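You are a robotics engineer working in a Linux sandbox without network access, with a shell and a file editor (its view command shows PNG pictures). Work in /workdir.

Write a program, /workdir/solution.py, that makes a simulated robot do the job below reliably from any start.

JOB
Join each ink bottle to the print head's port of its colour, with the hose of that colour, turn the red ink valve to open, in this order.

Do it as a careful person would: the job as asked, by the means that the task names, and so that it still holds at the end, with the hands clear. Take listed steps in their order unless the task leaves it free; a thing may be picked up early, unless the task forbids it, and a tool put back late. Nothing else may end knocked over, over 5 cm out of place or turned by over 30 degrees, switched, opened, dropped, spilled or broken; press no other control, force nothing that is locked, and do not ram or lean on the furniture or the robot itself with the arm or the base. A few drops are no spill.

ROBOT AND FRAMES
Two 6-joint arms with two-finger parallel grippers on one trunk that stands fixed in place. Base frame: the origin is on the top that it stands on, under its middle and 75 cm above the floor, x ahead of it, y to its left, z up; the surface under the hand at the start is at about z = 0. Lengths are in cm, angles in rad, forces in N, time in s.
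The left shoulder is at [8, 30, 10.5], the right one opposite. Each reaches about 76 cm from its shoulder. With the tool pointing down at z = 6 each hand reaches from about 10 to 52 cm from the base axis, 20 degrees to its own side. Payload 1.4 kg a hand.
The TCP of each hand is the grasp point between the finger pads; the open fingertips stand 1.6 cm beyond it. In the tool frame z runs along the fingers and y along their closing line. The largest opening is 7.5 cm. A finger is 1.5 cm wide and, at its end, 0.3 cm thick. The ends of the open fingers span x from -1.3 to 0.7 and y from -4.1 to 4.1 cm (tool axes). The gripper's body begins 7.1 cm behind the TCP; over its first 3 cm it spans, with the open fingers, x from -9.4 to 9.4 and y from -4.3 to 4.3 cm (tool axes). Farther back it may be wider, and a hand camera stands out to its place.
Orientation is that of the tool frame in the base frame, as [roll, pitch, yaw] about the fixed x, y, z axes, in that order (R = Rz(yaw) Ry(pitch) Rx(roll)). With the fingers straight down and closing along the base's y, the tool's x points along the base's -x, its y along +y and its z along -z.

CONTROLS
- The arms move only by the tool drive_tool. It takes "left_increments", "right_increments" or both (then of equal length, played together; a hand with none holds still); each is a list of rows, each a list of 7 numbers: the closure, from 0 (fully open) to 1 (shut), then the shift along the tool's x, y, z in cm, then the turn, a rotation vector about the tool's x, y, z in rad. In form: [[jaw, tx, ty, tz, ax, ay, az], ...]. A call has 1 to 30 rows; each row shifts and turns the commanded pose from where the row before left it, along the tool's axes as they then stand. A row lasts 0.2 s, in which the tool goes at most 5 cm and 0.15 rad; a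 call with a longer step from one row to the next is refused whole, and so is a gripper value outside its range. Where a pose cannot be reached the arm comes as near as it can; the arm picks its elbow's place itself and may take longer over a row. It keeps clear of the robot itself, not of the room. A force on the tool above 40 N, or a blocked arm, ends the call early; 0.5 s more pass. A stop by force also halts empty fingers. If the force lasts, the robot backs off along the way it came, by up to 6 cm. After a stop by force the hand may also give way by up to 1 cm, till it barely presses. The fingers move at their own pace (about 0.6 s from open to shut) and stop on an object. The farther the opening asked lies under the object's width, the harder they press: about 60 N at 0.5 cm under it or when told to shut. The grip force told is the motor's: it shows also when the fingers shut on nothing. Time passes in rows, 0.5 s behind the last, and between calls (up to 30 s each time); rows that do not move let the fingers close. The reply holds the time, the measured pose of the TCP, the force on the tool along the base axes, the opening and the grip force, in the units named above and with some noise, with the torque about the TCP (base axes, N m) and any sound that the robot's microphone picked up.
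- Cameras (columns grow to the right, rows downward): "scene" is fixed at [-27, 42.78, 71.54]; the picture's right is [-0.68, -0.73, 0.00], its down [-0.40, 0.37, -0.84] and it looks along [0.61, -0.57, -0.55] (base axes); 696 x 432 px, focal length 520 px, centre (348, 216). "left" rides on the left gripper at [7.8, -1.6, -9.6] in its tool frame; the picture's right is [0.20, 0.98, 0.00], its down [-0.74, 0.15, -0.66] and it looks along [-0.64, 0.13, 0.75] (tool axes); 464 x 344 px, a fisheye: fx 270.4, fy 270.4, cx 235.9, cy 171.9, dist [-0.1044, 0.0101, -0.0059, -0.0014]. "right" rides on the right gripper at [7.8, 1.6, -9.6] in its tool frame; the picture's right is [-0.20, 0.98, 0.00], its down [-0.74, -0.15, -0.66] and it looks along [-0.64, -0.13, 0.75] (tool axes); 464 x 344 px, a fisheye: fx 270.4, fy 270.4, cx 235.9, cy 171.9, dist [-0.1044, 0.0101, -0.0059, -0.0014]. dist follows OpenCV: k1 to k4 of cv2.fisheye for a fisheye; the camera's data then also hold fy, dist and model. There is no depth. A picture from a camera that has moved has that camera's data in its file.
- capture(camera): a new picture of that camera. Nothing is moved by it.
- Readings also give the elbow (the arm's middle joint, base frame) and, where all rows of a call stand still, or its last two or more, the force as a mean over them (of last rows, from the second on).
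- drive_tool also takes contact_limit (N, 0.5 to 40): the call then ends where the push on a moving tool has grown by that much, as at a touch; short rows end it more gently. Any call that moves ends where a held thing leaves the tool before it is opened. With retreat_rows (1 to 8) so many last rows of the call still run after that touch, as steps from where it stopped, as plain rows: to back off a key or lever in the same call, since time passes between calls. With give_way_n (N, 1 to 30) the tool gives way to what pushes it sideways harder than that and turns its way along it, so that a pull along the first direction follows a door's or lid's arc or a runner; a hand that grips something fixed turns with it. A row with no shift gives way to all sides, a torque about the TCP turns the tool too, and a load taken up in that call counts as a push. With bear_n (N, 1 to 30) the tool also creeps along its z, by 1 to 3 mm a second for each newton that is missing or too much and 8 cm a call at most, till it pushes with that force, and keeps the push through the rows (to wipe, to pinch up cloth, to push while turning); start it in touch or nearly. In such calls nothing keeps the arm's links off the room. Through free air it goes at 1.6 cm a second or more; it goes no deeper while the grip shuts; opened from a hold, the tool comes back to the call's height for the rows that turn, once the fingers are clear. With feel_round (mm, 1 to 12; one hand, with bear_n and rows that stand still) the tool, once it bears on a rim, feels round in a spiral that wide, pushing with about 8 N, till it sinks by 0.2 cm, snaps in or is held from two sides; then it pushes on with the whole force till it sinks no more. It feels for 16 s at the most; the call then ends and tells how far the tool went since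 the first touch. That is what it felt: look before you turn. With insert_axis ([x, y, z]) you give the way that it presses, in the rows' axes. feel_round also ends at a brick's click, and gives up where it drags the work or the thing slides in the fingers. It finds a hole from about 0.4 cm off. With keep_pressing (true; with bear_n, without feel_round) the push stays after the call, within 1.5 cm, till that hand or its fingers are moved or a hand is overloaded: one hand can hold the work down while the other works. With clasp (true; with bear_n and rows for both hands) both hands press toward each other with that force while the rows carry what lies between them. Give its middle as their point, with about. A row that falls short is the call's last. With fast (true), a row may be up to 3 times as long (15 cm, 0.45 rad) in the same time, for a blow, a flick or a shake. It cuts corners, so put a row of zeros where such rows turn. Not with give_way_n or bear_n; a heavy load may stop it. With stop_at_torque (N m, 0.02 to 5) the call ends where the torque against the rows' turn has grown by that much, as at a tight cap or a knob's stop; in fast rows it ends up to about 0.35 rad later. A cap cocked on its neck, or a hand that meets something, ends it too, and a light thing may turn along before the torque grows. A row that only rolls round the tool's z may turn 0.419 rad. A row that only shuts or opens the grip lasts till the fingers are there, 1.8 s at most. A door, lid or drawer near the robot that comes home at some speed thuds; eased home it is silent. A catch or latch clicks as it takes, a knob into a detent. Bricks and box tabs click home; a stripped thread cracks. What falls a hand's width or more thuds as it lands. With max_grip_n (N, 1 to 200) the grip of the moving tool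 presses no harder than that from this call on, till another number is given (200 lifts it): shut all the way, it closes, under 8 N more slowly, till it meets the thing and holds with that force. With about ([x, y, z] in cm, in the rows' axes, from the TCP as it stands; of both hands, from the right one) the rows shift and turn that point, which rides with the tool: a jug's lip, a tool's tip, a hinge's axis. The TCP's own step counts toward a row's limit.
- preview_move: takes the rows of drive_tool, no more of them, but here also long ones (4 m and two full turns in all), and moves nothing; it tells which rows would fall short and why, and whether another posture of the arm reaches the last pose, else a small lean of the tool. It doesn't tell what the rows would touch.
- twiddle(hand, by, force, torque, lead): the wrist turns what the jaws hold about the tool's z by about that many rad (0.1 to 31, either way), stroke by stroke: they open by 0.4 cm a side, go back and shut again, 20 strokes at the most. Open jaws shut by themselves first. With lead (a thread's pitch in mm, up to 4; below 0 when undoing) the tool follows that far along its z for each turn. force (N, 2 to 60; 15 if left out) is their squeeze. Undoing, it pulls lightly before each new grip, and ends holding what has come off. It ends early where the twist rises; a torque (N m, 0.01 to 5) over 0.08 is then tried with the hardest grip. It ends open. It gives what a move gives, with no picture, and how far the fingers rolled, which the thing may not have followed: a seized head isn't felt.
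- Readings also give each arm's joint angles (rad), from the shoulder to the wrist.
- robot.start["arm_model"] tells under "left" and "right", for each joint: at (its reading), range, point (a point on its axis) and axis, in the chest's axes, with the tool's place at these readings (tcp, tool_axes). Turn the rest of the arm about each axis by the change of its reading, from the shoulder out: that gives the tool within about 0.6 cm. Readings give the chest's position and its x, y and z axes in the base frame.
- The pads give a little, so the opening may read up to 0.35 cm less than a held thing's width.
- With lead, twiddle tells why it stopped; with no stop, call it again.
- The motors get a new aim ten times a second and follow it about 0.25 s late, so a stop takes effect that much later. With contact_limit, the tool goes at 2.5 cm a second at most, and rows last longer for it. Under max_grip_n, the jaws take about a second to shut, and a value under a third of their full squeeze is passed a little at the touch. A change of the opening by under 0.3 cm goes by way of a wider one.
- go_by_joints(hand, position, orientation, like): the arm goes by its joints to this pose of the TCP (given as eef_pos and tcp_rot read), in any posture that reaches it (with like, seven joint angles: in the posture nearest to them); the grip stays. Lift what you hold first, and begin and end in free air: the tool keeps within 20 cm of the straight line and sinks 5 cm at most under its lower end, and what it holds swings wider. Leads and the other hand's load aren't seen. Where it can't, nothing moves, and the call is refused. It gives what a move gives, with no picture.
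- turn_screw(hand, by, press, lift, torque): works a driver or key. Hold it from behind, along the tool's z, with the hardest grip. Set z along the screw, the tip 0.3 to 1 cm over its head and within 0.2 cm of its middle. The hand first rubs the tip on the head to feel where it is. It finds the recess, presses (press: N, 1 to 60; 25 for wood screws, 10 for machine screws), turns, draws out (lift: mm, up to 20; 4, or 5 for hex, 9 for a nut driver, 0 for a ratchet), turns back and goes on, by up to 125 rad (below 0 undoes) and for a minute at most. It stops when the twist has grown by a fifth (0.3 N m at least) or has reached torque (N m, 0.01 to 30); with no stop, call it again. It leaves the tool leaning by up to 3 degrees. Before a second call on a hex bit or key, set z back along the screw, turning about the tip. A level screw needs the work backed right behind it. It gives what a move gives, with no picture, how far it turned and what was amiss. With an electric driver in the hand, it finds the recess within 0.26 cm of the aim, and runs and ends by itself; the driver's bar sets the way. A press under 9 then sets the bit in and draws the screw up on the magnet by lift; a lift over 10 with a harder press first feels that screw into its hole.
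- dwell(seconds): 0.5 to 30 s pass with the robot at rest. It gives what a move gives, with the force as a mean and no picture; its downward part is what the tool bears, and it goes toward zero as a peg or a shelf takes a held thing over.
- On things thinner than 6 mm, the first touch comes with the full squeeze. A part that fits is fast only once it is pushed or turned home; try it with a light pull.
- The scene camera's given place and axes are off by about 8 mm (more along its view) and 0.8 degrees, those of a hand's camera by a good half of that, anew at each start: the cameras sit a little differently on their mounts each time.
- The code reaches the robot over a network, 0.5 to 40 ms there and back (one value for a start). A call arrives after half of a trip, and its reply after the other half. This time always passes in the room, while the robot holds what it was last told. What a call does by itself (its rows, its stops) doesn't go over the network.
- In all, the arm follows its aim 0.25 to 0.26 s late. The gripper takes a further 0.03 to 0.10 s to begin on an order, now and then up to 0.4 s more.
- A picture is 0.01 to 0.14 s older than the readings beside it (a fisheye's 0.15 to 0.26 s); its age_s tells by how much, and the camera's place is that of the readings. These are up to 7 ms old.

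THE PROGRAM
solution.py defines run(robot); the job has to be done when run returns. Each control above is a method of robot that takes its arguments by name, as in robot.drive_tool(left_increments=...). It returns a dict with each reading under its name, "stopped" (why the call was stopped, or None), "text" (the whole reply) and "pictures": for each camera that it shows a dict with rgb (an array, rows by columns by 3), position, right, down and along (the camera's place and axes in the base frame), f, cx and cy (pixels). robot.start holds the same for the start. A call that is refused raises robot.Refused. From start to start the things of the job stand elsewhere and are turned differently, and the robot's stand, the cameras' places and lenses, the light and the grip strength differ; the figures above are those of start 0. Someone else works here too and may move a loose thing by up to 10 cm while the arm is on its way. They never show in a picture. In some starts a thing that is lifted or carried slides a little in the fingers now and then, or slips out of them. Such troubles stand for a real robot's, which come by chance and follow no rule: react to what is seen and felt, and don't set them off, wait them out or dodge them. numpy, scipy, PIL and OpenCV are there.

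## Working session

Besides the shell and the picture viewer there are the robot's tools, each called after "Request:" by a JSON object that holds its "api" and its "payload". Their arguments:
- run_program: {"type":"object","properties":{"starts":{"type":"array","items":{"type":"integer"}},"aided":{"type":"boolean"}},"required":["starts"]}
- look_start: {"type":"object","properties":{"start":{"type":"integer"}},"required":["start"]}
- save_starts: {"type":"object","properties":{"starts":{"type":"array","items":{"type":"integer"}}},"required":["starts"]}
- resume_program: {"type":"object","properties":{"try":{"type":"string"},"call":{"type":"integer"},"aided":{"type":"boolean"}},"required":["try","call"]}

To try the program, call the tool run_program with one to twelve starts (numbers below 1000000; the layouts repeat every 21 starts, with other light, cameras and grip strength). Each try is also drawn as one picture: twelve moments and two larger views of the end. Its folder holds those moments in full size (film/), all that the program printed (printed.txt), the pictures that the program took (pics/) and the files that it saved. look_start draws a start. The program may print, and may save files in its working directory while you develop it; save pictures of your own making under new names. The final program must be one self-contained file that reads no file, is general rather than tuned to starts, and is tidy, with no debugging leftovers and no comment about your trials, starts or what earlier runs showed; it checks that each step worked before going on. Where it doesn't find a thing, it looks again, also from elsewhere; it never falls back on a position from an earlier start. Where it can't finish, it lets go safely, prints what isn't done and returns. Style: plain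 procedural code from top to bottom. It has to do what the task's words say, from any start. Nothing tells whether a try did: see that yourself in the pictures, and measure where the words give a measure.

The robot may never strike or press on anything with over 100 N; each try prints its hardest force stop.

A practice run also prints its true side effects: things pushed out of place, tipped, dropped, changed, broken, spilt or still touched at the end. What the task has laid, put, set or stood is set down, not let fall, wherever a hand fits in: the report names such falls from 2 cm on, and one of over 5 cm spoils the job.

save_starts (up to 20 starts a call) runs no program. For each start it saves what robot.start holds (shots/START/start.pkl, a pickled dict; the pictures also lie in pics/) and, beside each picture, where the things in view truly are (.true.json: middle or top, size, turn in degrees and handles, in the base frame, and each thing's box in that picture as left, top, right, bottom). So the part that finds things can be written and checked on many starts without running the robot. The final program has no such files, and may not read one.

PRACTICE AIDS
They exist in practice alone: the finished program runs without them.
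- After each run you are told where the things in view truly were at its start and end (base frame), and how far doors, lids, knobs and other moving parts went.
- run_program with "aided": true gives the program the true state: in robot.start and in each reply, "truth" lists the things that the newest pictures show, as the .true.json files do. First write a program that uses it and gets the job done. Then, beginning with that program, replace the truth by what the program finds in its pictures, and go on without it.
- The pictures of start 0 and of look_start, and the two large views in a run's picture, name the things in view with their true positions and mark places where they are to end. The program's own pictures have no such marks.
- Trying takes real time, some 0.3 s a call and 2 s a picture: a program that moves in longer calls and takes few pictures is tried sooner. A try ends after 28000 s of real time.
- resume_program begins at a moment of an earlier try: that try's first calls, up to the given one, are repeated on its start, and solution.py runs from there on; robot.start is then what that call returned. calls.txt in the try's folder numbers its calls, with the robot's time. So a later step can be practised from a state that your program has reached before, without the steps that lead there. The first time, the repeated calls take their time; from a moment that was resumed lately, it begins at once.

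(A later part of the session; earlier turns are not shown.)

```bash
cd /workdir && ls && cat src/a_base.py
```

```text
__pycache__
ba.py
cal.pkl
core.py
dev.py
devtail.py
evalp.py
lib0.py
lint.py
mk.sh
mkdata.py
mont.py
off.py
pics
ring0.py
runs
shots
show.py
solution.py
src
start0
summ.py
t1.py
t2.py
tips.py
tri.py
v
vis0.py
"""Plug the five ink hoses into the bottle rack and the print head, then open the valve.

Lengths are in cm. Poses are 4 x 4 matrices. Headings and leans are in degrees.
"""
from itertools import combinations, permutations, product

import cv2
import numpy as np
from scipy.optimize import least_squares
from scipy.spatial.transform import Rotation

COLOURS = ("black", "blue", "pink", "yellow", "grey")
UP = np.array([0.0, 0.0, 1.0])

# The parts. A "board" is the rack or the print head: a box with a row of five ports.
BOARDS = {"rack": dict(pitch=4.8, top=16.6, setback=1.7, dark=False),
          "print head": dict(pitch=3.8, top=10.8, setback=0.9, dark=True)}
BOARD_HEIGHT = 7.0
BOARD_DEPTH = 7.0
PORT_HEIGHT = 4.0
PLUG_RADIUS = 0.65
PLUG_HALF = 1.3
PIN_LENGTH = 0.9
COLLAR_RADIUS = 0.47
HOSE_RADIUS = 0.25

# The robot.
JOINTS = [0, 1, 3, 4, 5, 6]
STIFFNESS = np.array([80.0, 80.0, 80.0, 10.0, 10.0, 10.0]) * 100   # N cm per rad
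FRICTION = np.radians([0.3, 0.75, 0.8, 0.45, 0.4, 0.35])           # how far a joint trails its aim
FINGERTIP = np.array([0.3, 0.0, 1.6])                              # rear corner, tool frame
FULL_OPENING = 7.5
GRASP_OPENING = 2.5
LEAN = 36.0                                                        # keeps the gripper off the bottles

# Fingertip places from which a board is studied: back, left, up, heading, lean, side.
STATIONS = [(11, 0, 10, 0, 40, 0), (11, 5, 7, 55, 30, 0), (9, 0, 7, 0, 36, 22), (5, 0, 4, 0, 36, 0),
            (9, 0, 7, 0, 36, -22), (11, -5, 7, -55, 30, 0), (14, 0, 5, 0, 10, 0)]


DEV = {}; LOG = print; TRUTH = NOTE = lambda *a, **k: None #D
class Trouble(Exception):
    """A step did not work."""


# ---------------------------------------------------------------- geometry

def unit(v):
    return v / np.linalg.norm(v, axis=-1, keepdims=True)


def turn(vector):
    """Rotation matrix of a rotation vector."""
    return cv2.Rodrigues(np.asarray(vector, float))[0]


def turn_vector(matrix):
    return Rotation.from_matrix(matrix).as_rotvec()


def pose(rotation, position):
    result = np.eye(4)
    result[:3, :3], result[:3, 3] = rotation, position
    return result


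def to_world(frame, points):
    return points @ frame[:3, :3].T + frame[:3, 3]


def to_local(frame, points):
    return (points - frame[:3, 3]) @ frame[:3, :3]


def shifted(frame, shift):
    return pose(frame[:3, :3], frame[:3, 3] + shift)


def direction(heading):
    angle = np.radians(heading)
    return np.stack([np.cos(angle), np.sin(angle), 0 * angle], -1)


def heading_of(vector):
    return np.degrees(np.arctan2(vector[1], vector[0]))


def grid(*axes):
    """Every combination of the given values, one to a row."""
    return np.stack(np.meshgrid(*axes, indexing="ij"), -1).reshape(-1, len(axes))


def block(foot, half_x, half_y, height):
    """A box is a frame with its lowest and its highest corner in that frame."""
    return pose(np.eye(3), foot), np.array([-half_x, -half_y, 0]), np.array([half_x, half_y, height])


def hand_pose(tip, heading, lean=LEAN, side=0.0):
    """Tool pose with the fingertips at tip. They point forward by lean and to the left by side."""
    rotation = Rotation.from_euler("ZXY", [heading, side, -lean], degrees=True).as_matrix() * [-1, 1, -1]
    return pose(rotation, np.asarray(tip, float) - rotation @ FINGERTIP)


# ---------------------------------------------------------------- arm

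def make_arm(robot, hand):
    """An arm's model and state. errors: 6 joint offsets, the foot's play, height and 2 tilts, 6 of the camera mount."""
    model = robot.start["arm_model"][hand]
    chest = pose(np.array(robot.start["chest axes"]).T, robot.start["chest position"])
    arm = dict(robot=robot, hand=hand, reply=robot.start, opening=FULL_OPENING, aim=None,
               at=np.array(model["at"])[JOINTS], range=np.array(model["range"])[JOINTS],
               points=to_world(chest, np.array(model["point"])[JOINTS]),
               axes=unit(np.array(model["axis"])[JOINTS] @ chest[:3, :3].T),
               home=chest @ pose(turn(turn_vector(np.array(model["tool_axes"]).T)), model["tcp"]),
               errors=np.zeros(16), way=np.ones(6), lead=np.array([-FRICTION, FRICTION]),
               tip_sightings=[], ring_sightings=[])
    arm["foot"] = arm["points"][0] * [1, 1, 0]
    arm["boxes"] = [block(np.zeros(3), 6.5, 6.5, 4), block(np.zeros(3), 4.5, 4.5, 60)]
    for foot in arm["foot"] * [[1, 1, 1], [1, -1, 1]]:
        arm["boxes"] += [block(foot, 4.5, 11, 1), block(foot, 4.5, 4.5, 12)]
    return arm


def forward(arm, joints):
    """Tool pose, joint axes and joint points at these joint angles."""
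    frame, axes, points = np.eye(4), [], []
    for axis, point, angle in zip(arm["axes"], arm["points"], joints - arm["at"]):
        axes.append(frame[:3, :3] @ axis)
        points.append(to_world(frame, point))
        rotation = turn(axis * angle)
        frame = frame @ pose(rotation, point - rotation @ point)
    return frame @ arm["home"], np.array(axes), np.array(points)


def stance(arm, errors):
    """How the whole arm is raised and tilted about its foot."""
    rotation = turn([errors[8], errors[9], 0])
    return pose(rotation, arm["foot"] - rotation @ arm["foot"] + errors[7] * UP)


def tool_at(arm, joints):
    return stance(arm, arm["errors"]) @ forward(arm, joints)[0]


def solve(arm, goal, seed=None):
    """True joint angles that put the tool at goal, or None."""
    goal = np.linalg.inv(stance(arm, arm["errors"])) @ goal
    if seed is None:
        bearing = heading_of(to_world(goal, np.array([-4.4, 0, -16.0])) - arm["foot"])
        roll = (heading_of(goal[:3, 1]) - bearing + 90) % 360 - 180
        seed = np.array([np.radians(bearing), 0.3, 1.6, 1.0, 1.57, -np.radians(roll)])
        seed[[0, 5]] *= np.sign(arm["axes"][0, 2])
    joints = seed
    for _ in range(30):
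        tool, axes, points = forward(arm, joints)
        miss = np.r_[goal[:3, 3] - tool[:3, 3], 20 * turn_vector(goal[:3, :3] @ tool[:3, :3].T)]
        if np.linalg.norm(miss) < 0.005:
            return joints
        jacobian = np.vstack([np.cross(axes, tool[:3, 3] - points).T, 20 * axes.T])
        step = np.linalg.solve(jacobian.T @ jacobian + 0.5 * np.eye(6), jacobian.T @ miss)
        joints = joints + step * min(1, 0.4 / np.abs(step).max())
        joints = np.clip(joints, *(arm["range"] + [0.05, -0.05] + arm["errors"][:6, None]).T)
    return None


def reading(arm, name):
    return np.array(arm["reply"][arm["hand"] + "_" + name], float)


def read_pose(arm):
    return pose(Rotation.from_euler("xyz", reading(arm, "tcp_rot")).as_matrix(), reading(arm, "eef_pos"))


def joint_errors(errors, way):
    """True joint angles less the motors' readings."""
    return errors[:6] - np.eye(6)[0] * errors[6] * way[0]


def true_joints(arm):
    return reading(arm, "joint angles")[JOINTS] + joint_errors(arm["errors"], arm["way"])


def tool_now(arm):
    return tool_at(arm, true_joints(arm))


def send(arm, aims):
    """Drive the commanded pose through aims. A stop leaves the commanded pose unknown."""
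    rows, last = [], read_pose(arm) if arm["aim"] is None else arm["aim"]
    for aim in aims:
        shift, spin = to_local(last, aim[:3, 3]), turn_vector(last[:3, :3].T @ aim[:3, :3])
        parts = 1 + int(max(np.linalg.norm(shift) / 4.8, np.linalg.norm(spin) / 0.145))
        for part in range(parts):
            step = np.r_[shift @ turn(spin * part / parts), spin] / parts
            rows.append([1 - arm["opening"] / FULL_OPENING] + step.tolist())
        last = aim
    known, arm["aim"] = arm["aim"] is not None, None
    for first in range(0, len(rows), 30):
        arm["reply"] = arm["robot"].drive_tool(**{arm["hand"] + "_increments": rows[first:first + 30]})
        if arm["reply"]["stopped"] or "out of reach" in arm["reply"]["text"]:
            raise Trouble(arm["reply"]["stopped"] or "a pose was out of reach")
    arm["aim"] = last if known else None


def anchor(arm):
    """In free air, make the commanded pose known by giving it outright."""
    aim = read_pose(arm)
    arm["reply"] = arm["robot"].go_by_joints(hand=arm["hand"], position=reading(arm, "eef_pos").tolist(),
                                             orientation=reading(arm, "tcp_rot").tolist(),
                                             like=reading(arm, "joint angles").tolist())
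    arm["aim"] = aim


def follow(arm, path, forces=None, at=FINGERTIP, rest=1):
    """Follow true joint angles, a row each, leading each joint by its friction.

    With forces (N, one for each row) the aims lie so far beyond that the tool point at pushes with them.
    Without, the path is in free air, and where the joints come to rest corrects their leads.
    """
    mark, run, aims = true_joints(arm), np.zeros(6), []
    for row, joints in enumerate(path):
        moving = np.abs(joints - mark) > 0.003
        way = np.where(moving, np.sign(joints - mark), arm["way"])
        run = run * (way == arm["way"]) + moving * np.abs(joints - mark)
        mark, arm["way"] = np.where(moving, joints, mark), way
        aim = joints - joint_errors(arm["errors"], way) + np.where(way > 0, arm["lead"][1], arm["lead"][0])
        if forces is not None:
            tool, axes, points = forward(arm, joints)
            aim = aim + np.cross(axes, to_world(tool, at) - points) @ forces[row] / STIFFNESS
        aims.append(forward(arm, aim)[0])
    send(arm, aims + aims[-1:] * rest)
    if forces is None:
        short = np.clip(path[-1] - true_joints(arm), -0.008, 0.008) * (run > 0.02)
        arm["lead"][(arm["way"] > 0).astype(int), range(6)] += 0.5 * short
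        arm["lead"] = np.clip(arm["lead"], [-2.5 * FRICTION, 0 * FRICTION], [0 * FRICTION, 2.5 * FRICTION])


def set_opening(arm, opening):
    arm["opening"] = opening
    send(arm, [read_pose(arm) if arm["aim"] is None else arm["aim"]] * 2)


def eased(rows):
    return (1 - np.cos(np.pi * np.arange(1, rows + 1) / rows)) / 2


def line(arm, goal, start=None, pace=None):
    """Joint path that takes the tool straight to goal, or None. It is eased unless pace (cm a row) is given."""
    joints = true_joints(arm) if start is None else start
    first = tool_at(arm, joints)
    shift, spin = goal[:3, 3] - first[:3, 3], turn_vector(goal[:3, :3] @ first[:3, :3].T)
    rows = 1 + int(max(np.linalg.norm(shift) / (pace or 2.0), np.linalg.norm(spin) / 0.085))
    path = []
    for part in np.arange(1, rows + 1) / rows if pace else eased(rows + 2):
        joints = solve(arm, pose(turn(spin * part) @ first[:3, :3], first[:3, 3] + shift * part), joints)
        if joints is None:
            return None
        path.append(joints)
    return path


def swing(arm, start, end):
    """Eased path that is straight in the joint angles."""
    first, last = forward(arm, start)[0], forward(arm, end)[0]
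    rows = max(np.linalg.norm(last[:3, 3] - first[:3, 3]) / 2.5, np.abs(end - start).max() / 0.1)
    return [start + (end - start) * part for part in eased(3 + int(rows))]


def move(arm, goal, pace=None, force=None):
    path = line(arm, goal, pace=pace)
    if path is None:
        raise Trouble("a straight move was out of reach")
    follow(arm, path, None if force is None else [force] * len(path))


def finger_points(opening, side):
    """Points on one finger's outline, tool frame."""
    levels = [-6.6, -2.4, 1.6]
    return np.array([[np.interp(z, levels, edge), side * (opening / 2 + np.interp(z, levels, thick)), z]
                     for z in np.linspace(-6.6, 1.6, 7)
                     for edge in ([-8.5, -4.0, -0.3], [-4.0, -1.5, 0.0], [0.8, 1.2, 0.3])
                     for thick in ([0, 0, 0], [2.5, 0.9, 0.25])])


def hand_points(arm, opening):
    """Points on the fingers, the gripper's body and the camera, tool frame."""
    camera = [7.8, 1.6 if arm["hand"] == "right" else -1.6, -9.6]
    return np.vstack([finger_points(opening, 1), finger_points(opening, -1),
                      grid(np.linspace(-9.4, 0.6, 5), np.linspace(-4.5, 4.5, 5), [-7.1, -8.6]),
                      grid([-7.2, -4.4, -1.6], [-2.8, 0, 2.8], [-11, -14, -17]),
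                      grid(*[[-1.5, 1.5]] * 3) + camera])


def clearance(arm, path, opening=GRASP_OPENING):
    """Least distance of the hand and the wrist motor from the known boxes along a joint path."""
    body, points = hand_points(arm, opening), []
    for joints in path:
        tool, axes, pivots = forward(arm, joints)
        points += [to_world(tool, body), pivots[4] + 2.5 * axes[4] + grid(*[[-2.7, 2.7]] * 3)]
    points, least = to_world(stance(arm, arm["errors"]), np.vstack(points)), np.inf
    for frame, low, high in arm["boxes"]:
        local = to_local(frame, points)
        least = min(least, np.maximum(low - local, local - high).max(1).min())
    return least


def travel(arm, goal):
    """Take the empty hand to goal, by way of a raised, drawn-in posture where something is in the way."""
    start, end = true_joints(arm), solve(arm, goal)
    if end is None:
        raise Trouble("a place was out of reach")
    raised = [np.r_[joints[0], 0.0, 1.65, 1.2, joints[4:]] for joints in (start, end)]
    floor = min(tool_at(arm, start)[2, 3], goal[2, 3], 8.0) - 0.5
    for stops in ([start, end], [start, raised[1], end], [start, raised[0], end], [start, *raised, end]):
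        path = [joints for a, b in zip(stops, stops[1:]) for joints in swing(arm, a, b)]
        room = min(1.5, clearance(arm, [start, end]) - 0.2)
        if clearance(arm, path) >= room and min(tool_at(arm, joints)[2, 3] for joints in path) > floor:
            break
    follow(arm, path, rest=2)


# ---------------------------------------------------------------- pictures

def placed(arm, view, errors):
    """A view with the true poses of the tool and the camera, given the arm's errors."""
    tool = stance(arm, errors) @ forward(arm, view["joints"] + joint_errors(errors, view["way"]))[0]
    return dict(view, tool=tool, camera=tool @ view["mount"] @ pose(turn(errors[13:]), errors[10:13]))


def ramp(values, low, high):
    return np.clip((values - low) / (high - low), 0, 1)


def colour_maps(rgb):
    """How much each pixel looks like each colour, judged against the table top around it."""
    logs = np.log(cv2.GaussianBlur(rgb, (0, 0), 0.7) + 6)
    upper = logs[:150:2, 70:-70:2].reshape(-1, 3)
    warmth = upper[:, 0] - upper[:, 2]
    logs -= np.median(upper[np.abs(warmth - np.percentile(warmth, 88)) < 0.2], axis=0)
    table = (np.ptp(logs, axis=2) < 0.16) & (np.abs(logs[..., 1]) < 0.55)
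    local = cv2.GaussianBlur(np.dstack([logs * table[..., None], table]), (0, 0), 14)
    logs -= local[..., :3] / (local[..., 3:] + 0.03)
    red, blue, light = logs[..., 0] - logs[..., 1], logs[..., 2] - logs[..., 1], logs[..., 1]
    maps = dict(pink=ramp(red, 0.05, 0.45) * ramp(blue, 0.2, 0.5),
                red=ramp(red, 0.25, 0.6) * ramp(blue, 0.55, 0.4),
                blue=ramp(blue - red, 0.7, 1.05),
                yellow=ramp(blue, -0.15, -0.5) * ramp(light, -0.4, -0.1), light=light)
    maps.update(r=red, b=blue) #D
    maps["cool"] = ramp(blue - red - 0.5 * np.minimum(light + 0.25, 0), 0.18, 0.42) \
        * (1 - maps["blue"]) * ramp(red, 0.15, 0.03)
    maps["plain"] = maps["cool"] * (1 - cv2.dilate(ramp(blue - red, 0.7, 0.9), np.ones((5, 5))))
    maps["black"] = maps["plain"] * ramp(light, -0.15, -0.45)
    maps["grey"] = maps["plain"] - maps["black"]
    maps["any"] = np.minimum(maps["pink"] + maps["blue"] + maps["yellow"] + maps["cool"], 1)
    return maps


def look(arm):
    """A picture from the hand's camera with all that is known about it."""
    picture = arm["robot"].capture(camera=arm["hand"])["pictures"][arm["hand"]]
    axes = np.array([picture["right"], picture["down"], picture["along"]]).T
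    joints, rgb = reading(arm, "joint angles")[JOINTS], np.asarray(picture["rgb"], np.float32)
    view = dict(joints=joints, way=arm["way"], opening=float(reading(arm, "grip_width")), rgb=rgb,
                mount=np.linalg.inv(forward(arm, joints)[0]) @ pose(turn(turn_vector(axes)), picture["position"]),
                focal=np.array([picture["f"], picture["fy"]]), centre=np.array([picture["cx"], picture["cy"]]),
                lens=np.r_[np.array(picture["dist"])[::-1], 1.0], maps=colour_maps(rgb))
    return placed(arm, view, arm["errors"])


def project(view, points, camera=None):
    local = to_local(view["camera"] if camera is None else camera, points)
    radius = np.hypot(local[..., 0], local[..., 1]) + 1e-9
    angle = np.minimum(np.arctan2(radius, local[..., 2]), 1.3)
    return local[..., :2] * (angle * np.polyval(view["lens"], angle ** 2) / radius)[..., None] * view["focal"] \
        + view["centre"]


def rays_through(view, pixels):
    flat = (np.asarray(pixels, float) - view["centre"]) / view["focal"]
    angle = radius = np.linalg.norm(flat, axis=-1, keepdims=True) + 1e-9
    for _ in range(12):
        angle = radius / np.polyval(view["lens"], np.minimum(angle ** 2, 1.6))
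    return np.concatenate([flat * np.sin(angle) / radius, np.cos(angle)], -1) @ view["camera"][:3, :3].T


def on_level(view, pixels, height):
    """Where the rays through pixels meet a level plane."""
    eye, rays = view["camera"][:3, 3], rays_through(view, pixels)
    return eye + rays * (height - eye[2]) / np.minimum(rays[..., 2:], -0.02)


def pixel_values(image, pixels):
    """The image at any array of pixel positions; 0 outside."""
    flat = pixels.reshape(-1, 2).astype(np.float32)
    sheet = np.resize(flat, (len(flat) // 1000 + 1, 1000, 2))
    values = cv2.remap(image, sheet, None, cv2.INTER_LINEAR).reshape(-1, *image.shape[2:])
    return values[:len(flat)].reshape(pixels.shape[:-1] + image.shape[2:])


def sample(view, image, points):
    return pixel_values(image, project(view, points))


def open_mask(view, boxes=()):
    """1 where the picture shows neither the lens's rim, the gripper nor one of the boxes."""
    mask = np.zeros(view["rgb"].shape[:2], np.uint8)
    cv2.circle(mask, view["centre"].astype(int).tolist(), 246, 1, -1)
    shapes = [to_world(view["tool"], part) for side in (1, -1)
              for finger in [finger_points(view["opening"], side)] for part in (finger[:24], finger[18:])]
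    shapes.append(to_world(view["tool"], grid([-5, 0.7], [-4.8, 0, 4.8], [-6.6, -9])))
    for frame, low, high in boxes:
        cuts = np.linspace(low[1], high[1], 7)
        shapes += [to_world(frame, grid([low[0], high[0]], cut, [low[2], high[2]])) for cut in zip(cuts, cuts[1:])]
    for shape in shapes:
        pixels = project(view, shape)
        if np.linalg.norm(pixels - view["centre"], axis=1).min() < 280:
            cv2.fillConvexPoly(mask, cv2.convexHull(pixels.round().astype(np.int32)), 0)
    return cv2.erode(mask, np.ones((5, 5), np.uint8), borderValue=0).astype(np.float32)
```

```bash
cd /workdir && cat src/b_calib.py
```

```text
# ---------------------------------------------------------------- ports and calibration

def board_frame(place):
    """Frame of a board at place (x, y, heading): on the table under its middle port, x into its face."""
    return pose(turn(np.radians(place[2]) * UP), [place[0], place[1], 0])


def port_points(place, pitch):
    return to_world(board_frame(place), grid([0], pitch * np.arange(2, -3, -1), [PORT_HEIGHT]))


def board_boxes(board):
    frame, half = board_frame(board["place"]), 2.5 * board["pitch"] + 0.5
    return [(frame, np.array([0, -half, 0]), np.array([BOARD_DEPTH, half, BOARD_HEIGHT])),
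            (frame, np.array([board["setback"], -half, 0]), np.array([BOARD_DEPTH, half, board["top"]])),
            (frame, np.array([2, -half - 2.5, 0]), np.array([5.5, half + 2.5, 0.6]))]


def find_rings(view, ports, reach):
    """Pixel of each port ring that shows within reach of where it should be. Rings look alike all round."""
    axes = np.array([unit((ports[0] - ports[-1]) * [1, 1, 0]), UP])
    disc = (direction(np.arange(0, 360, 15))[:, :2] @ axes)[:, None] * np.arange(0.15, 1.66, 0.1)[:, None]
    shown, image, found = open_mask(view), np.sqrt(cv2.GaussianBlur(view["rgb"], (0, 0), 0.8)), {}
    for index, middle in enumerate(ports):
        if sample(view, shown, middle + disc).mean() < 0.7:
            continue
        for step, span in ((0.15, reach), (0.05, 0.15), (0.012, 0.036)):
            trials = middle + grid(*[np.arange(-span, span + step / 2, step)] * 2) @ axes
            slopes = np.gradient(sample(view, image, trials[:, None, None] + disc), axis=2)
            scores = (slopes.mean(1) ** 2).mean((1, 2)) / (slopes ** 2 + 1e-4).mean((1, 2, 3))
            middle = trials[scores.argmax()]
        DEV.get('scores', []).append(round(float(scores.max()), 2)) #D
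        if scores.max() > 0.85 and sample(view, shown, middle + disc).min() > 0.9:
            found[index] = project(view, middle)
    return found


def round_spots(view, colour):
    """Rays to the round spots of a colour."""
    _, _, stats, middles = cv2.connectedComponentsWithStats((view["maps"][colour] > 0.5).astype(np.uint8))
    return [rays_through(view, middle) for (_, _, width, height, area), middle in zip(stats[1:], middles[1:])
            if 80 < area < 2500 and area > 0.55 * width * height and 0.5 < width / height < 2]


def spot_boards(view):
    """Boards whose five rings all show in a view. The three bright rings tell where to try for the row."""
    boards, eye = {}, view["camera"][:3, 3]
    for rays in product(*[round_spots(view, colour) for colour in ("pink", "blue", "yellow")]):
        left, middle, right = sorted(rays, key=lambda ray: np.cross(ray, sum(rays))[2])
        if abs(unit(np.cross(left, right)) @ middle) > 0.008:
            continue
        shares = np.linalg.lstsq(np.c_[left, right], middle, rcond=None)[0]
        for (i, j, k), (name, kind) in product(combinations(range(5), 3), BOARDS.items()):
            first, last = shares[0] * left / (k - j), shares[1] * right / (j - i)
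            step = (last - first) / (k - i)
            ports = eye + (first + np.outer(np.arange(5) - i, step)) * kind["pitch"] / np.linalg.norm(step)
            dark = np.median(sample(view, view["maps"]["light"], (ports[1:] + ports[:-1]) / 2)) < -0.15
            if name in boards or dark != kind["dark"] or abs(unit(step)[2]) > 0.25:
                continue
            rings = find_rings(view, ports, 0.6)
            if len(rings) == 5:
                spots = ports[:, None] + 0.55 * grid([-1, 1], [-1, 1]) @ [unit(step), UP]
                pixels = project(view, spots) + (list(rings.values()) - project(view, ports))[:, None]
                likeness = {colour: pixel_values(image, pixels).mean(1) for colour, image in view["maps"].items()}
                likeness["black"] -= 0.3 * likeness["light"]
                colours = max(permutations(COLOURS), key=lambda row: sum(likeness[c][n] for n, c in enumerate(row)))
                place = np.r_[ports[2, :2], heading_of(np.cross(UP, step))]
                boards[name] = dict(kind, name=name, place=place, colours=colours), rings
    return boards


def sight_fingertips(arm, views):
    """Note where the fingertips show in views that share one opening; the background differs, they do not."""
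    view = views[0]
    images = [other["rgb"][..., 0] / np.median(other["rgb"][:120, 90:-90, 0]) for other in views]
    image = cv2.GaussianBlur(np.minimum(np.percentile(images, 75, axis=0), 1), (0, 0), 0.6)
    steps = np.arange(-36, 36, 0.25)
    for y in [0.0] if view["opening"] < 1 else [side * (view["opening"] / 2 + 0.14) for side in (1, -1)]:
        point = FINGERTIP + [0, y, 0]
        guess = project(view, point, view["mount"])
        along = unit(guess - project(view, point + [0.2, 0.3 * np.sign(y), -2.6], view["mount"]))
        pixels = guess + steps[:, None, None] * along + steps[:, None] * [-along[1], along[0]]
        patch = pixel_values(image, pixels)
        dark = patch < (np.percentile(patch[:60], 15) + np.median(patch[-100:])) / 2
        labels = cv2.connectedComponents(cv2.morphologyEx(dark.astype(np.uint8), cv2.MORPH_OPEN, np.ones((7, 7))))[1]
        rows, columns = np.nonzero(labels == 1 + np.bincount(labels[0], minlength=2)[1:].argmax())
        if len(rows) and rows.max() < len(steps) - 8 and (rows > rows.max() - 12).sum() < 420:
            across = int(round(columns[rows > rows.max() - 12].mean()))
            arm["tip_sightings"].append((view, point, pixels[rows.max(), across]))


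def calibrate(arm, boards, tracks=()):
    """Fit the arm's errors and the boards' places to the sightings of rings and fingertips.

    A track lists the (view, pixel) of one plug on the table. Tracks tell how the table lies.
    """
    spread = np.r_[[0.012] * 3, [0.05] * 3, 0.004, 0.3, 0.008, 0.016, [0.5] * 3, [0.008] * 3]

    def misses(values):
        errors, places = values[:16] * spread, dict(zip(boards, values[16:].reshape(-1, 3)))
        mount, result = pose(turn(errors[13:]), errors[10:13]), []
        for view, point, pixel in arm["tip_sightings"]:
            result.append(2 * (project(view, point, view["mount"] @ mount) - pixel))
        for view, name, rings in arm["ring_sightings"]:
            ports = port_points(places[name], boards[name]["pitch"])[list(rings)]
            result.extend(project(placed(arm, view, errors), ports) - list(rings.values()))
        for track in tracks:
            spots = np.array([on_level(placed(arm, view, errors), pixel, PLUG_RADIUS) for view, pixel in track])
            result.extend(4 * (spots - spots.mean(0))[:, :2])
        result = np.ravel(result)
        return np.r_[0.4 * values[:16], 0.5 * result / (1 + result ** 2 / 4) ** 0.25]

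    first = np.concatenate([arm["errors"] / spread] + [board["place"] for board in boards.values()])
    values = least_squares(misses, first, max_nfev=40, ftol=1e-4).x
    arm["errors"] = values[:16] * spread
    m = misses(values); LOG('cal', np.degrees(arm['errors'][[1, 2, 3, 4, 5, 6, 8, 9]]), arm['errors'][[7, 10, 11, 12]], values[16:], 'rms %.2f max %.2f n %d %d' % (2 * m[22:].std(), 2 * abs(m[22:]).max(), len(arm['ring_sightings']), len(tracks))) #D
    for board, place in zip(boards.values(), values[16:].reshape(-1, 3)):
        board["place"] = place


def look_around(arm, bearings, names):
    """Look outward from the arm's foot, with the fingers open and shut, till the named boards are seen."""
    boards = {}
    for lean, reach in ((42, 27), (34, 24), (50, 29)):
        for arm["opening"], order in ((FULL_OPENING, 1), (0.0, -1)):
            views = []
            for bearing in bearings[::order]:
                travel(arm, hand_pose(arm["foot"] + reach * direction(bearing) + 15 * UP, bearing + 8 * order, lean))
                views.append(look(arm))
                for name, (board, rings) in spot_boards(views[-1]).items():
                    if name in names and boards.setdefault(name, board)["colours"] == board["colours"]:
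                        arm["ring_sightings"].append((views[-1], name, rings))
            sight_fingertips(arm, views)
        if len(boards) == len(names) and len(arm["tip_sightings"]) >= 3:
            calibrate(arm, boards)
            return boards
    raise Trouble("the ports were not found")


def study_boards(arm, boards, stations):
    """Look at each board from stations (back, left, up, heading, lean, side) and refine the calibration."""
    fixed = arm["boxes"]
    for board in boards.values():
        arm["boxes"] = fixed + [box for other in boards.values() for box in board_boxes(other)]
        for back, left, height, heading, lean, side in stations:
            tip = to_world(board_frame(board["place"]), np.array([-back, left, height]))
            goal = hand_pose(tip, board["place"][2] + heading, lean, side)
            joints = solve(arm, goal)
            if joints is None or clearance(arm, [joints]) < 2:
                continue
            travel(arm, goal)
            view = look(arm)
            for name, other in boards.items():
                rings = find_rings(view, port_points(other["place"], other["pitch"]), 0.9)
                if len(rings) > 1:
                    arm["ring_sightings"].append((view, name, rings))
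        calibrate(arm, boards)
    arm["boxes"] = fixed + [box for board in boards.values() for box in board_boxes(board)]
```

```bash
cd /workdir && cat src/c_plugs.py src/d_hand.py src/z_run.py
```

```text
# ---------------------------------------------------------------- plugs on the table

def plug_signs(view, tint, middles, headings):
    """How well each sign of a plug shows, for plugs supposed at middles with these headings."""
    axes, sights = direction(headings), unit(view["camera"][:3, 3] - middles)
    sides = unit(np.cross(sights, axes))
    frames = np.stack([axes, sides, np.cross(axes, sides)], 1)
    facing = np.sign((axes * sights).sum(1))[:, None, None]

    def seen(name, along, across, radius=0.0, flip=1):
        points = grid(along, across, [0.0])
        points = points + np.sqrt(np.maximum(radius ** 2 - points[:, 1:2] ** 2, 0)) * UP * flip
        return sample(view, view["maps"][name], middles[:, None] + points @ frames)

    body = np.linspace(-1.1, 1.1, 6), [-0.5, -0.25, 0, 0.25, 0.5], PLUG_RADIUS
    collar = [-1.6, -1.85, -2.1], [-0.15, 0.15], 0.4
    signs = dict(body=seen(tint, *body).mean(1), light=np.median(seen("light", *body), axis=1),
                 flanks=seen(tint, body[0], [-0.85, 0.85]).mean(1),
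                 front=seen(tint, [1.55, 1.8], [-0.5, 0.5], PLUG_RADIUS, -facing).mean(1),
                 hose=seen(tint, [-2.7, -3.1, -3.5, -3.9], [0]).mean(1),
                 verges=seen(tint, [-2.6, -3.1, -3.6], [-0.6, 0.6]).mean(1))
    whiteness = seen("light", *collar) - np.maximum(signs["light"][:, None], 0) * (tint == "plain")
    signs["collar"] = (seen("cool", *collar) * ramp(whiteness, 0.05, 0.3)).mean(1)
    signs["light"] -= 0.5 * seen("light", *collar).mean(1)
    signs["score"] = 0.45 * signs["body"] + 0.3 * signs["collar"] + 0.25 * signs["hose"] \
        - 0.3 * signs["flanks"] - 0.1 * signs["front"] - 0.15 * signs["verges"]
    return signs


def find_plugs(view, boxes, height=PLUG_RADIUS):
    """The plugs that lie level at this height in a view."""
    shown, plugs = open_mask(view, boxes), []
    for tint in ("pink", "blue", "yellow", "plain"):
        depth = cv2.distanceTransform((view["maps"][tint] * shown > 0.45).astype(np.uint8), cv2.DIST_L2, 5)
        rows, columns = np.nonzero((depth > 2) & (depth == cv2.dilate(depth, np.ones((5, 5)))))
        spots = on_level(view, np.c_[columns, rows], height)
        ranges = np.linalg.norm(spots - view["camera"][:3, 3], axis=1)
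        radii, tried = depth[rows, columns] * ranges / view["focal"][0], []
        for spot in spots[(radii > 0.42) & (radii < 1.6) & (ranges < 10 + 1.3 * view["camera"][2, 3])]:
            if any(np.linalg.norm(spot - other) < 0.7 for other in tried):
                continue
            tried.append(spot)
            best = np.r_[spot, 0]
            for step, turns in ((0.4, np.arange(0, 360, 10)), (0.15, np.arange(-12, 13, 4)), (0.06, np.arange(-3, 4))):
                trials = best + grid(*[step * np.arange(-2, 3)] * 2, [0], turns)
                signs = plug_signs(view, tint, trials[:, :3], trials[:, 3])
                best = trials[signs["score"].argmax()]
            plug = {name: values[signs["score"].argmax()] for name, values in signs.items()}
            axes = direction(best[3] + np.array([0, 90]))
            outline = best[:3] + grid([-2.5, 0, 1.3], [-0.3, 0.3]) @ axes
            if plug["score"] > 0.6 and plug["body"] > 0.55 and sample(view, shown, outline).mean() > 0.8:
                plug.update(at=best[:3], heading=best[3], range=np.linalg.norm(best[:3] - view["camera"][:3, 3]),
                            colour=tint if tint != "plain" else "black" if plug["light"] < -0.45 else "grey")
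                beside = best[:3] + grid(np.linspace(-1, 1, 6), [-1.5, -1.25, -1, 1, 1.25, 1.5]) @ axes - 0.3 * UP
                plug["crowding"] = sample(view, view["maps"]["any"] * shown, beside).mean()
                plugs.append(plug)
    return distinct(plugs)


def distinct(plugs):
    """The best sighting of each plug, best first."""
    kept = []
    for plug in sorted(plugs, key=lambda plug: 0.004 * plug["range"] - plug["score"]):
        spine = [other["at"] - back * direction(other["heading"]) for other in kept for back in (0, 1, 2)]
        twins = [other["at"] for other in kept if other["colour"] == plug["colour"]]
        if all(np.linalg.norm(plug["at"] - point) > gap for points, gap in ((spine, 0.9), (twins, 4)) for point in points):
            kept.append(plug)
    return kept


def survey(arm, bearings):
    """Views straight down on the table, on an arc round the arm's foot."""
    arm["opening"], views = FULL_OPENING, []
    now = heading_of(tool_now(arm)[:3, 3] - arm["foot"])
    for bearing in sorted(bearings, reverse=now > np.mean(bearings)):
        travel(arm, hand_pose(arm["foot"] + 30 * direction(bearing) + 18 * UP, bearing - 90, -25, 20))
        views.append(look(arm))
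    return views


def plug_tracks(arm, views):
    """For each plug that shows well in several views, its pixel in each."""
    sightings = [(view, plug) for view in views for plug in find_plugs(view, arm["boxes"]) if plug["score"] > 0.85]
    tracks = [[(view, project(view, other["at"])) for view, other in sightings
               if other["colour"] == plug["colour"] and np.linalg.norm(other["at"] - plug["at"]) < 1.2]
              for plug in distinct([plug for _, plug in sightings])]
    return [track for track in tracks if len(track) > 1]


# ---------------------------------------------------------------- picking a plug up

def in_reach(arm, path):
    """Whether the robot would let the arm take these joint angles, one after the other."""
    rows, last = [], arm["aim"]
    for joints in path:
        aim = forward(arm, joints - arm["errors"][:6])[0]
        rows.append(np.r_[0.5, to_local(last, aim[:3, 3]), turn_vector(last[:3, :3].T @ aim[:3, :3])].tolist())
        last = aim
    return "fall short" not in arm["robot"].preview_move(**{arm["hand"] + "_increments": rows})["text"]


def plan_grasp(arm, plug):
    """The least awkward way to set the fingers round a plug, or None."""
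    tip = (plug["at"] - 0.3 * direction(plug["heading"])) * [1, 1, 0]
    for cost, (side, lean) in enumerate([(0, LEAN), (10, LEAN), (-10, LEAN), (20, LEAN), (-20, LEAN), (28, LEAN), (-28, LEAN)]):
        goal = hand_pose(tip + 1.3 * abs(np.sin(np.radians(side))) * UP, plug["heading"], lean, side)
        lift = np.cross(direction(plug["heading"]), goal[:3, 1])
        above = hand_pose(tip + 5 * lift + direction(plug["heading"]), plug["heading"], lean - 10, side)
        path = [solve(arm, goal), solve(arm, above)]
        if all(joints is not None for joints in path) and clearance(arm, path) > 0.3:
            return dict(goal=goal, above=above, lift=lift, cost=cost, side=side)
    return None


def pick_up(arm, plug):
    arm["opening"] = GRASP_OPENING
    for _ in range(3):
        grasp = plan_grasp(arm, plug)
        if grasp is None:
            raise Trouble("a plug cannot be reached")
        travel(arm, grasp["above"])
        view = look(arm)
        found = [other for other in find_plugs(view, arm["boxes"]) if other["colour"] == plug["colour"]]
        if not found:
            raise Trouble("a plug was not where it had been seen")
        moved, plug = np.linalg.norm(found[0]["at"] - plug["at"]), found[0]
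        LOG('close look', plug['colour'], plug['at'], plug['heading'], 'score %.2f crowd %.2f moved %.2f' % (plug['score'], plug['crowding'], moved), 'side', grasp['side']) #D
        if moved < 1.2:
            break
    grasp = plan_grasp(arm, plug) or grasp
    path = line(arm, shifted(grasp["goal"], 2.5 * grasp["lift"]), pace=0.9)
    path += line(arm, shifted(grasp["goal"], 1.0 * grasp["lift"]), path[-1], pace=0.55)
    path += line(arm, shifted(grasp["goal"], -0.3 * grasp["lift"]), path[-1], pace=0.27)
    follow(arm, path, [np.zeros(3)] * len(path), rest=2)
    LOG('down', to_local(pose(turn(np.radians(plug['heading']) * UP), plug['at'] * [1, 1, 0]), to_world(tool_now(arm), FINGERTIP)), reading(arm, 'ft_force')) #D
    look(arm) #D
    set_opening(arm, 0.0)
    tool = tool_now(arm)
    LOG('shut', to_local(pose(turn(np.radians(plug['heading']) * UP), plug['at'] * [1, 1, 0]), to_world(tool_now(arm), FINGERTIP)), reading(arm, 'grip_width')) #D
    axis = unit(direction(plug["heading"]) @ tool[:3, :3] * [1, 0, 1])
    held = dict(colour=plug["colour"], middle=to_local(tool, plug["at"]) * [1, 0, 1], axis=axis)
    move(arm, shifted(grasp["goal"], 6 * grasp["lift"]))
    return held


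# ---------------------------------------------------------------- plugging in

def holding_pose(held, pin, heading):
    """Tool pose that holds the plug level with the end of its pin at pin."""
    rotation = hand_pose(pin, heading, np.degrees(np.arcsin(held["axis"][2])))[:3, :3]
    return pose(rotation, pin - rotation @ pin_of(held))


def pin_of(held):
    return held["middle"] + (PLUG_HALF + PIN_LENGTH) * held["axis"]


def run_up(arm, goal, inward):
    """Come to goal from behind with every joint sliding one way, so that friction acts the same each time."""
    end = solve(arm, goal, true_joints(arm))
    stroke = end - solve(arm, shifted(goal, -2 * inward), end)
    start = end - np.sign(stroke) * np.maximum(np.abs(stroke), 0.028)
    follow(arm, swing(arm, true_joints(arm), start) + [start] + [start + (end - start) * part for part in eased(8)])


def push_in(arm, held, port, heading):
    inward = direction(heading)
    aim = port - 0.35 * inward
    for _ in range(5):
        run_up(arm, holding_pose(held, aim, heading), inward)
        miss = to_world(tool_now(arm), pin_of(held)) - aim
        LOG('run-up', miss, np.degrees(tool_now(arm)[:3, :3] @ held['axis'] - inward)[1:]) #D
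        if np.linalg.norm(np.cross(miss, inward)) < 0.1:
            break
    TRUTH(arm, held, look(arm)) #D
    steps = [(-0.25, 0), (-0.15, 0), (-0.05, 0), (0.05, 0), (0.15, 0), (0.25, 0), (0.3, 2), (0.35, 5), (0.4, 8), (0.5, 11), (0.6, 14), (0.7, 17), (0.8, 18), (0.8, 18), (0.8, 18), (0.8, 12), (0.8, 6), (0.8, 2)]
    path = [solve(arm, holding_pose(held, port + depth * inward, heading), true_joints(arm)) for depth, _ in steps]
    follow(arm, path, [force * inward for _, force in steps], pin_of(held))
    snapped = "snap" in arm["reply"]["text"]
    LOG('pushed', to_world(tool_now(arm), pin_of(held)) - port, reading(arm, 'ft_force'), 'SNAP' if snapped else 'no snap') #D
    TRUTH(arm, held, look(arm)) #D
    return snapped


def let_go(arm):
    set_opening(arm, GRASP_OPENING)
    tool = tool_now(arm)
    move(arm, shifted(tool, 3 * UP - 2.5 * unit(tool[:3, 2] * [1, 1, 0])))


def lay_down(arm):
    tool = tool_now(arm)
    move(arm, shifted(tool, -4 * unit(tool[:3, 2] * [1, 1, 0])))
    tool = tool_now(arm)
    move(arm, shifted(tool, (0.4 - to_world(tool, FINGERTIP)[2]) * UP), pace=0.6)
    let_go(arm)


def run(robot):
    arm = make_arm(robot, "right")
    anchor(arm)
    boards = DEV['boards'] = look_around(arm, [-35, -10, 15, 40], BOARDS)
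    study_boards(arm, boards, STATIONS)
    import dev; arm['boxes'].append(block(to_world(dev.mine(boards), np.array([43, 10.5, 0])), 3.3, 3.6, 6.3))
    for name, bearings in (("print head", [-20, -45, -70]), ("rack", [65, 40, 15])):
        board = boards[name]
        todo = list(COLOURS)
        for _ in range(7):
          if not todo: break
          try:
            plugs = distinct([p for v in survey(arm, bearings) for p in find_plugs(v, arm['boxes'])])
            plugs = [p for p in plugs if (p['at'][1] > -25) == (name == 'rack') and p['at'][0] > 4]
            plugs = [next(p for p in plugs if p['colour'] == c) for c in todo if any(p['colour'] == c for p in plugs)]
            LOG('seen', [(p['colour'], p['at'][:2].round().tolist(), int(p['heading']), round(float(p['crowding']), 2), (plan_grasp(arm, p) or {}).get('side')) for p in plugs])
            plugs = [p for p in plugs if plan_grasp(arm, p)]
            if not plugs: break
            plug = min(plugs, key=lambda p: np.linalg.norm(p['at'][:2] - board['place'][:2]) + 50 * p['crowding'])
            held = pick_up(arm, plug)
            TRUTH(arm, held, look(arm))
            port = port_points(board['place'], board['pitch'])[board['colours'].index(plug['colour'])]
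            heading = board['place'][2]
            for _ in range(2):
                if reading(arm, 'grip_width') < 0.9: raise Trouble('lost')
                move(arm, holding_pose(held, port - 5 * direction(heading) + 2.5 * UP, heading))
                TRUTH(arm, held, look(arm))
                if reading(arm, 'grip_width') < 0.9: raise Trouble('lost')
                if push_in(arm, held, port, heading):
                    todo.remove(plug['colour'])
                    let_go(arm)
                    look(arm)
                    break
                move(arm, shifted(tool_now(arm), -2 * direction(heading)))
            else:
                lay_down(arm)
          except Trouble as trouble:
            LOG('TROUBLE', trouble)
            let_go(arm)
            anchor(arm)
```

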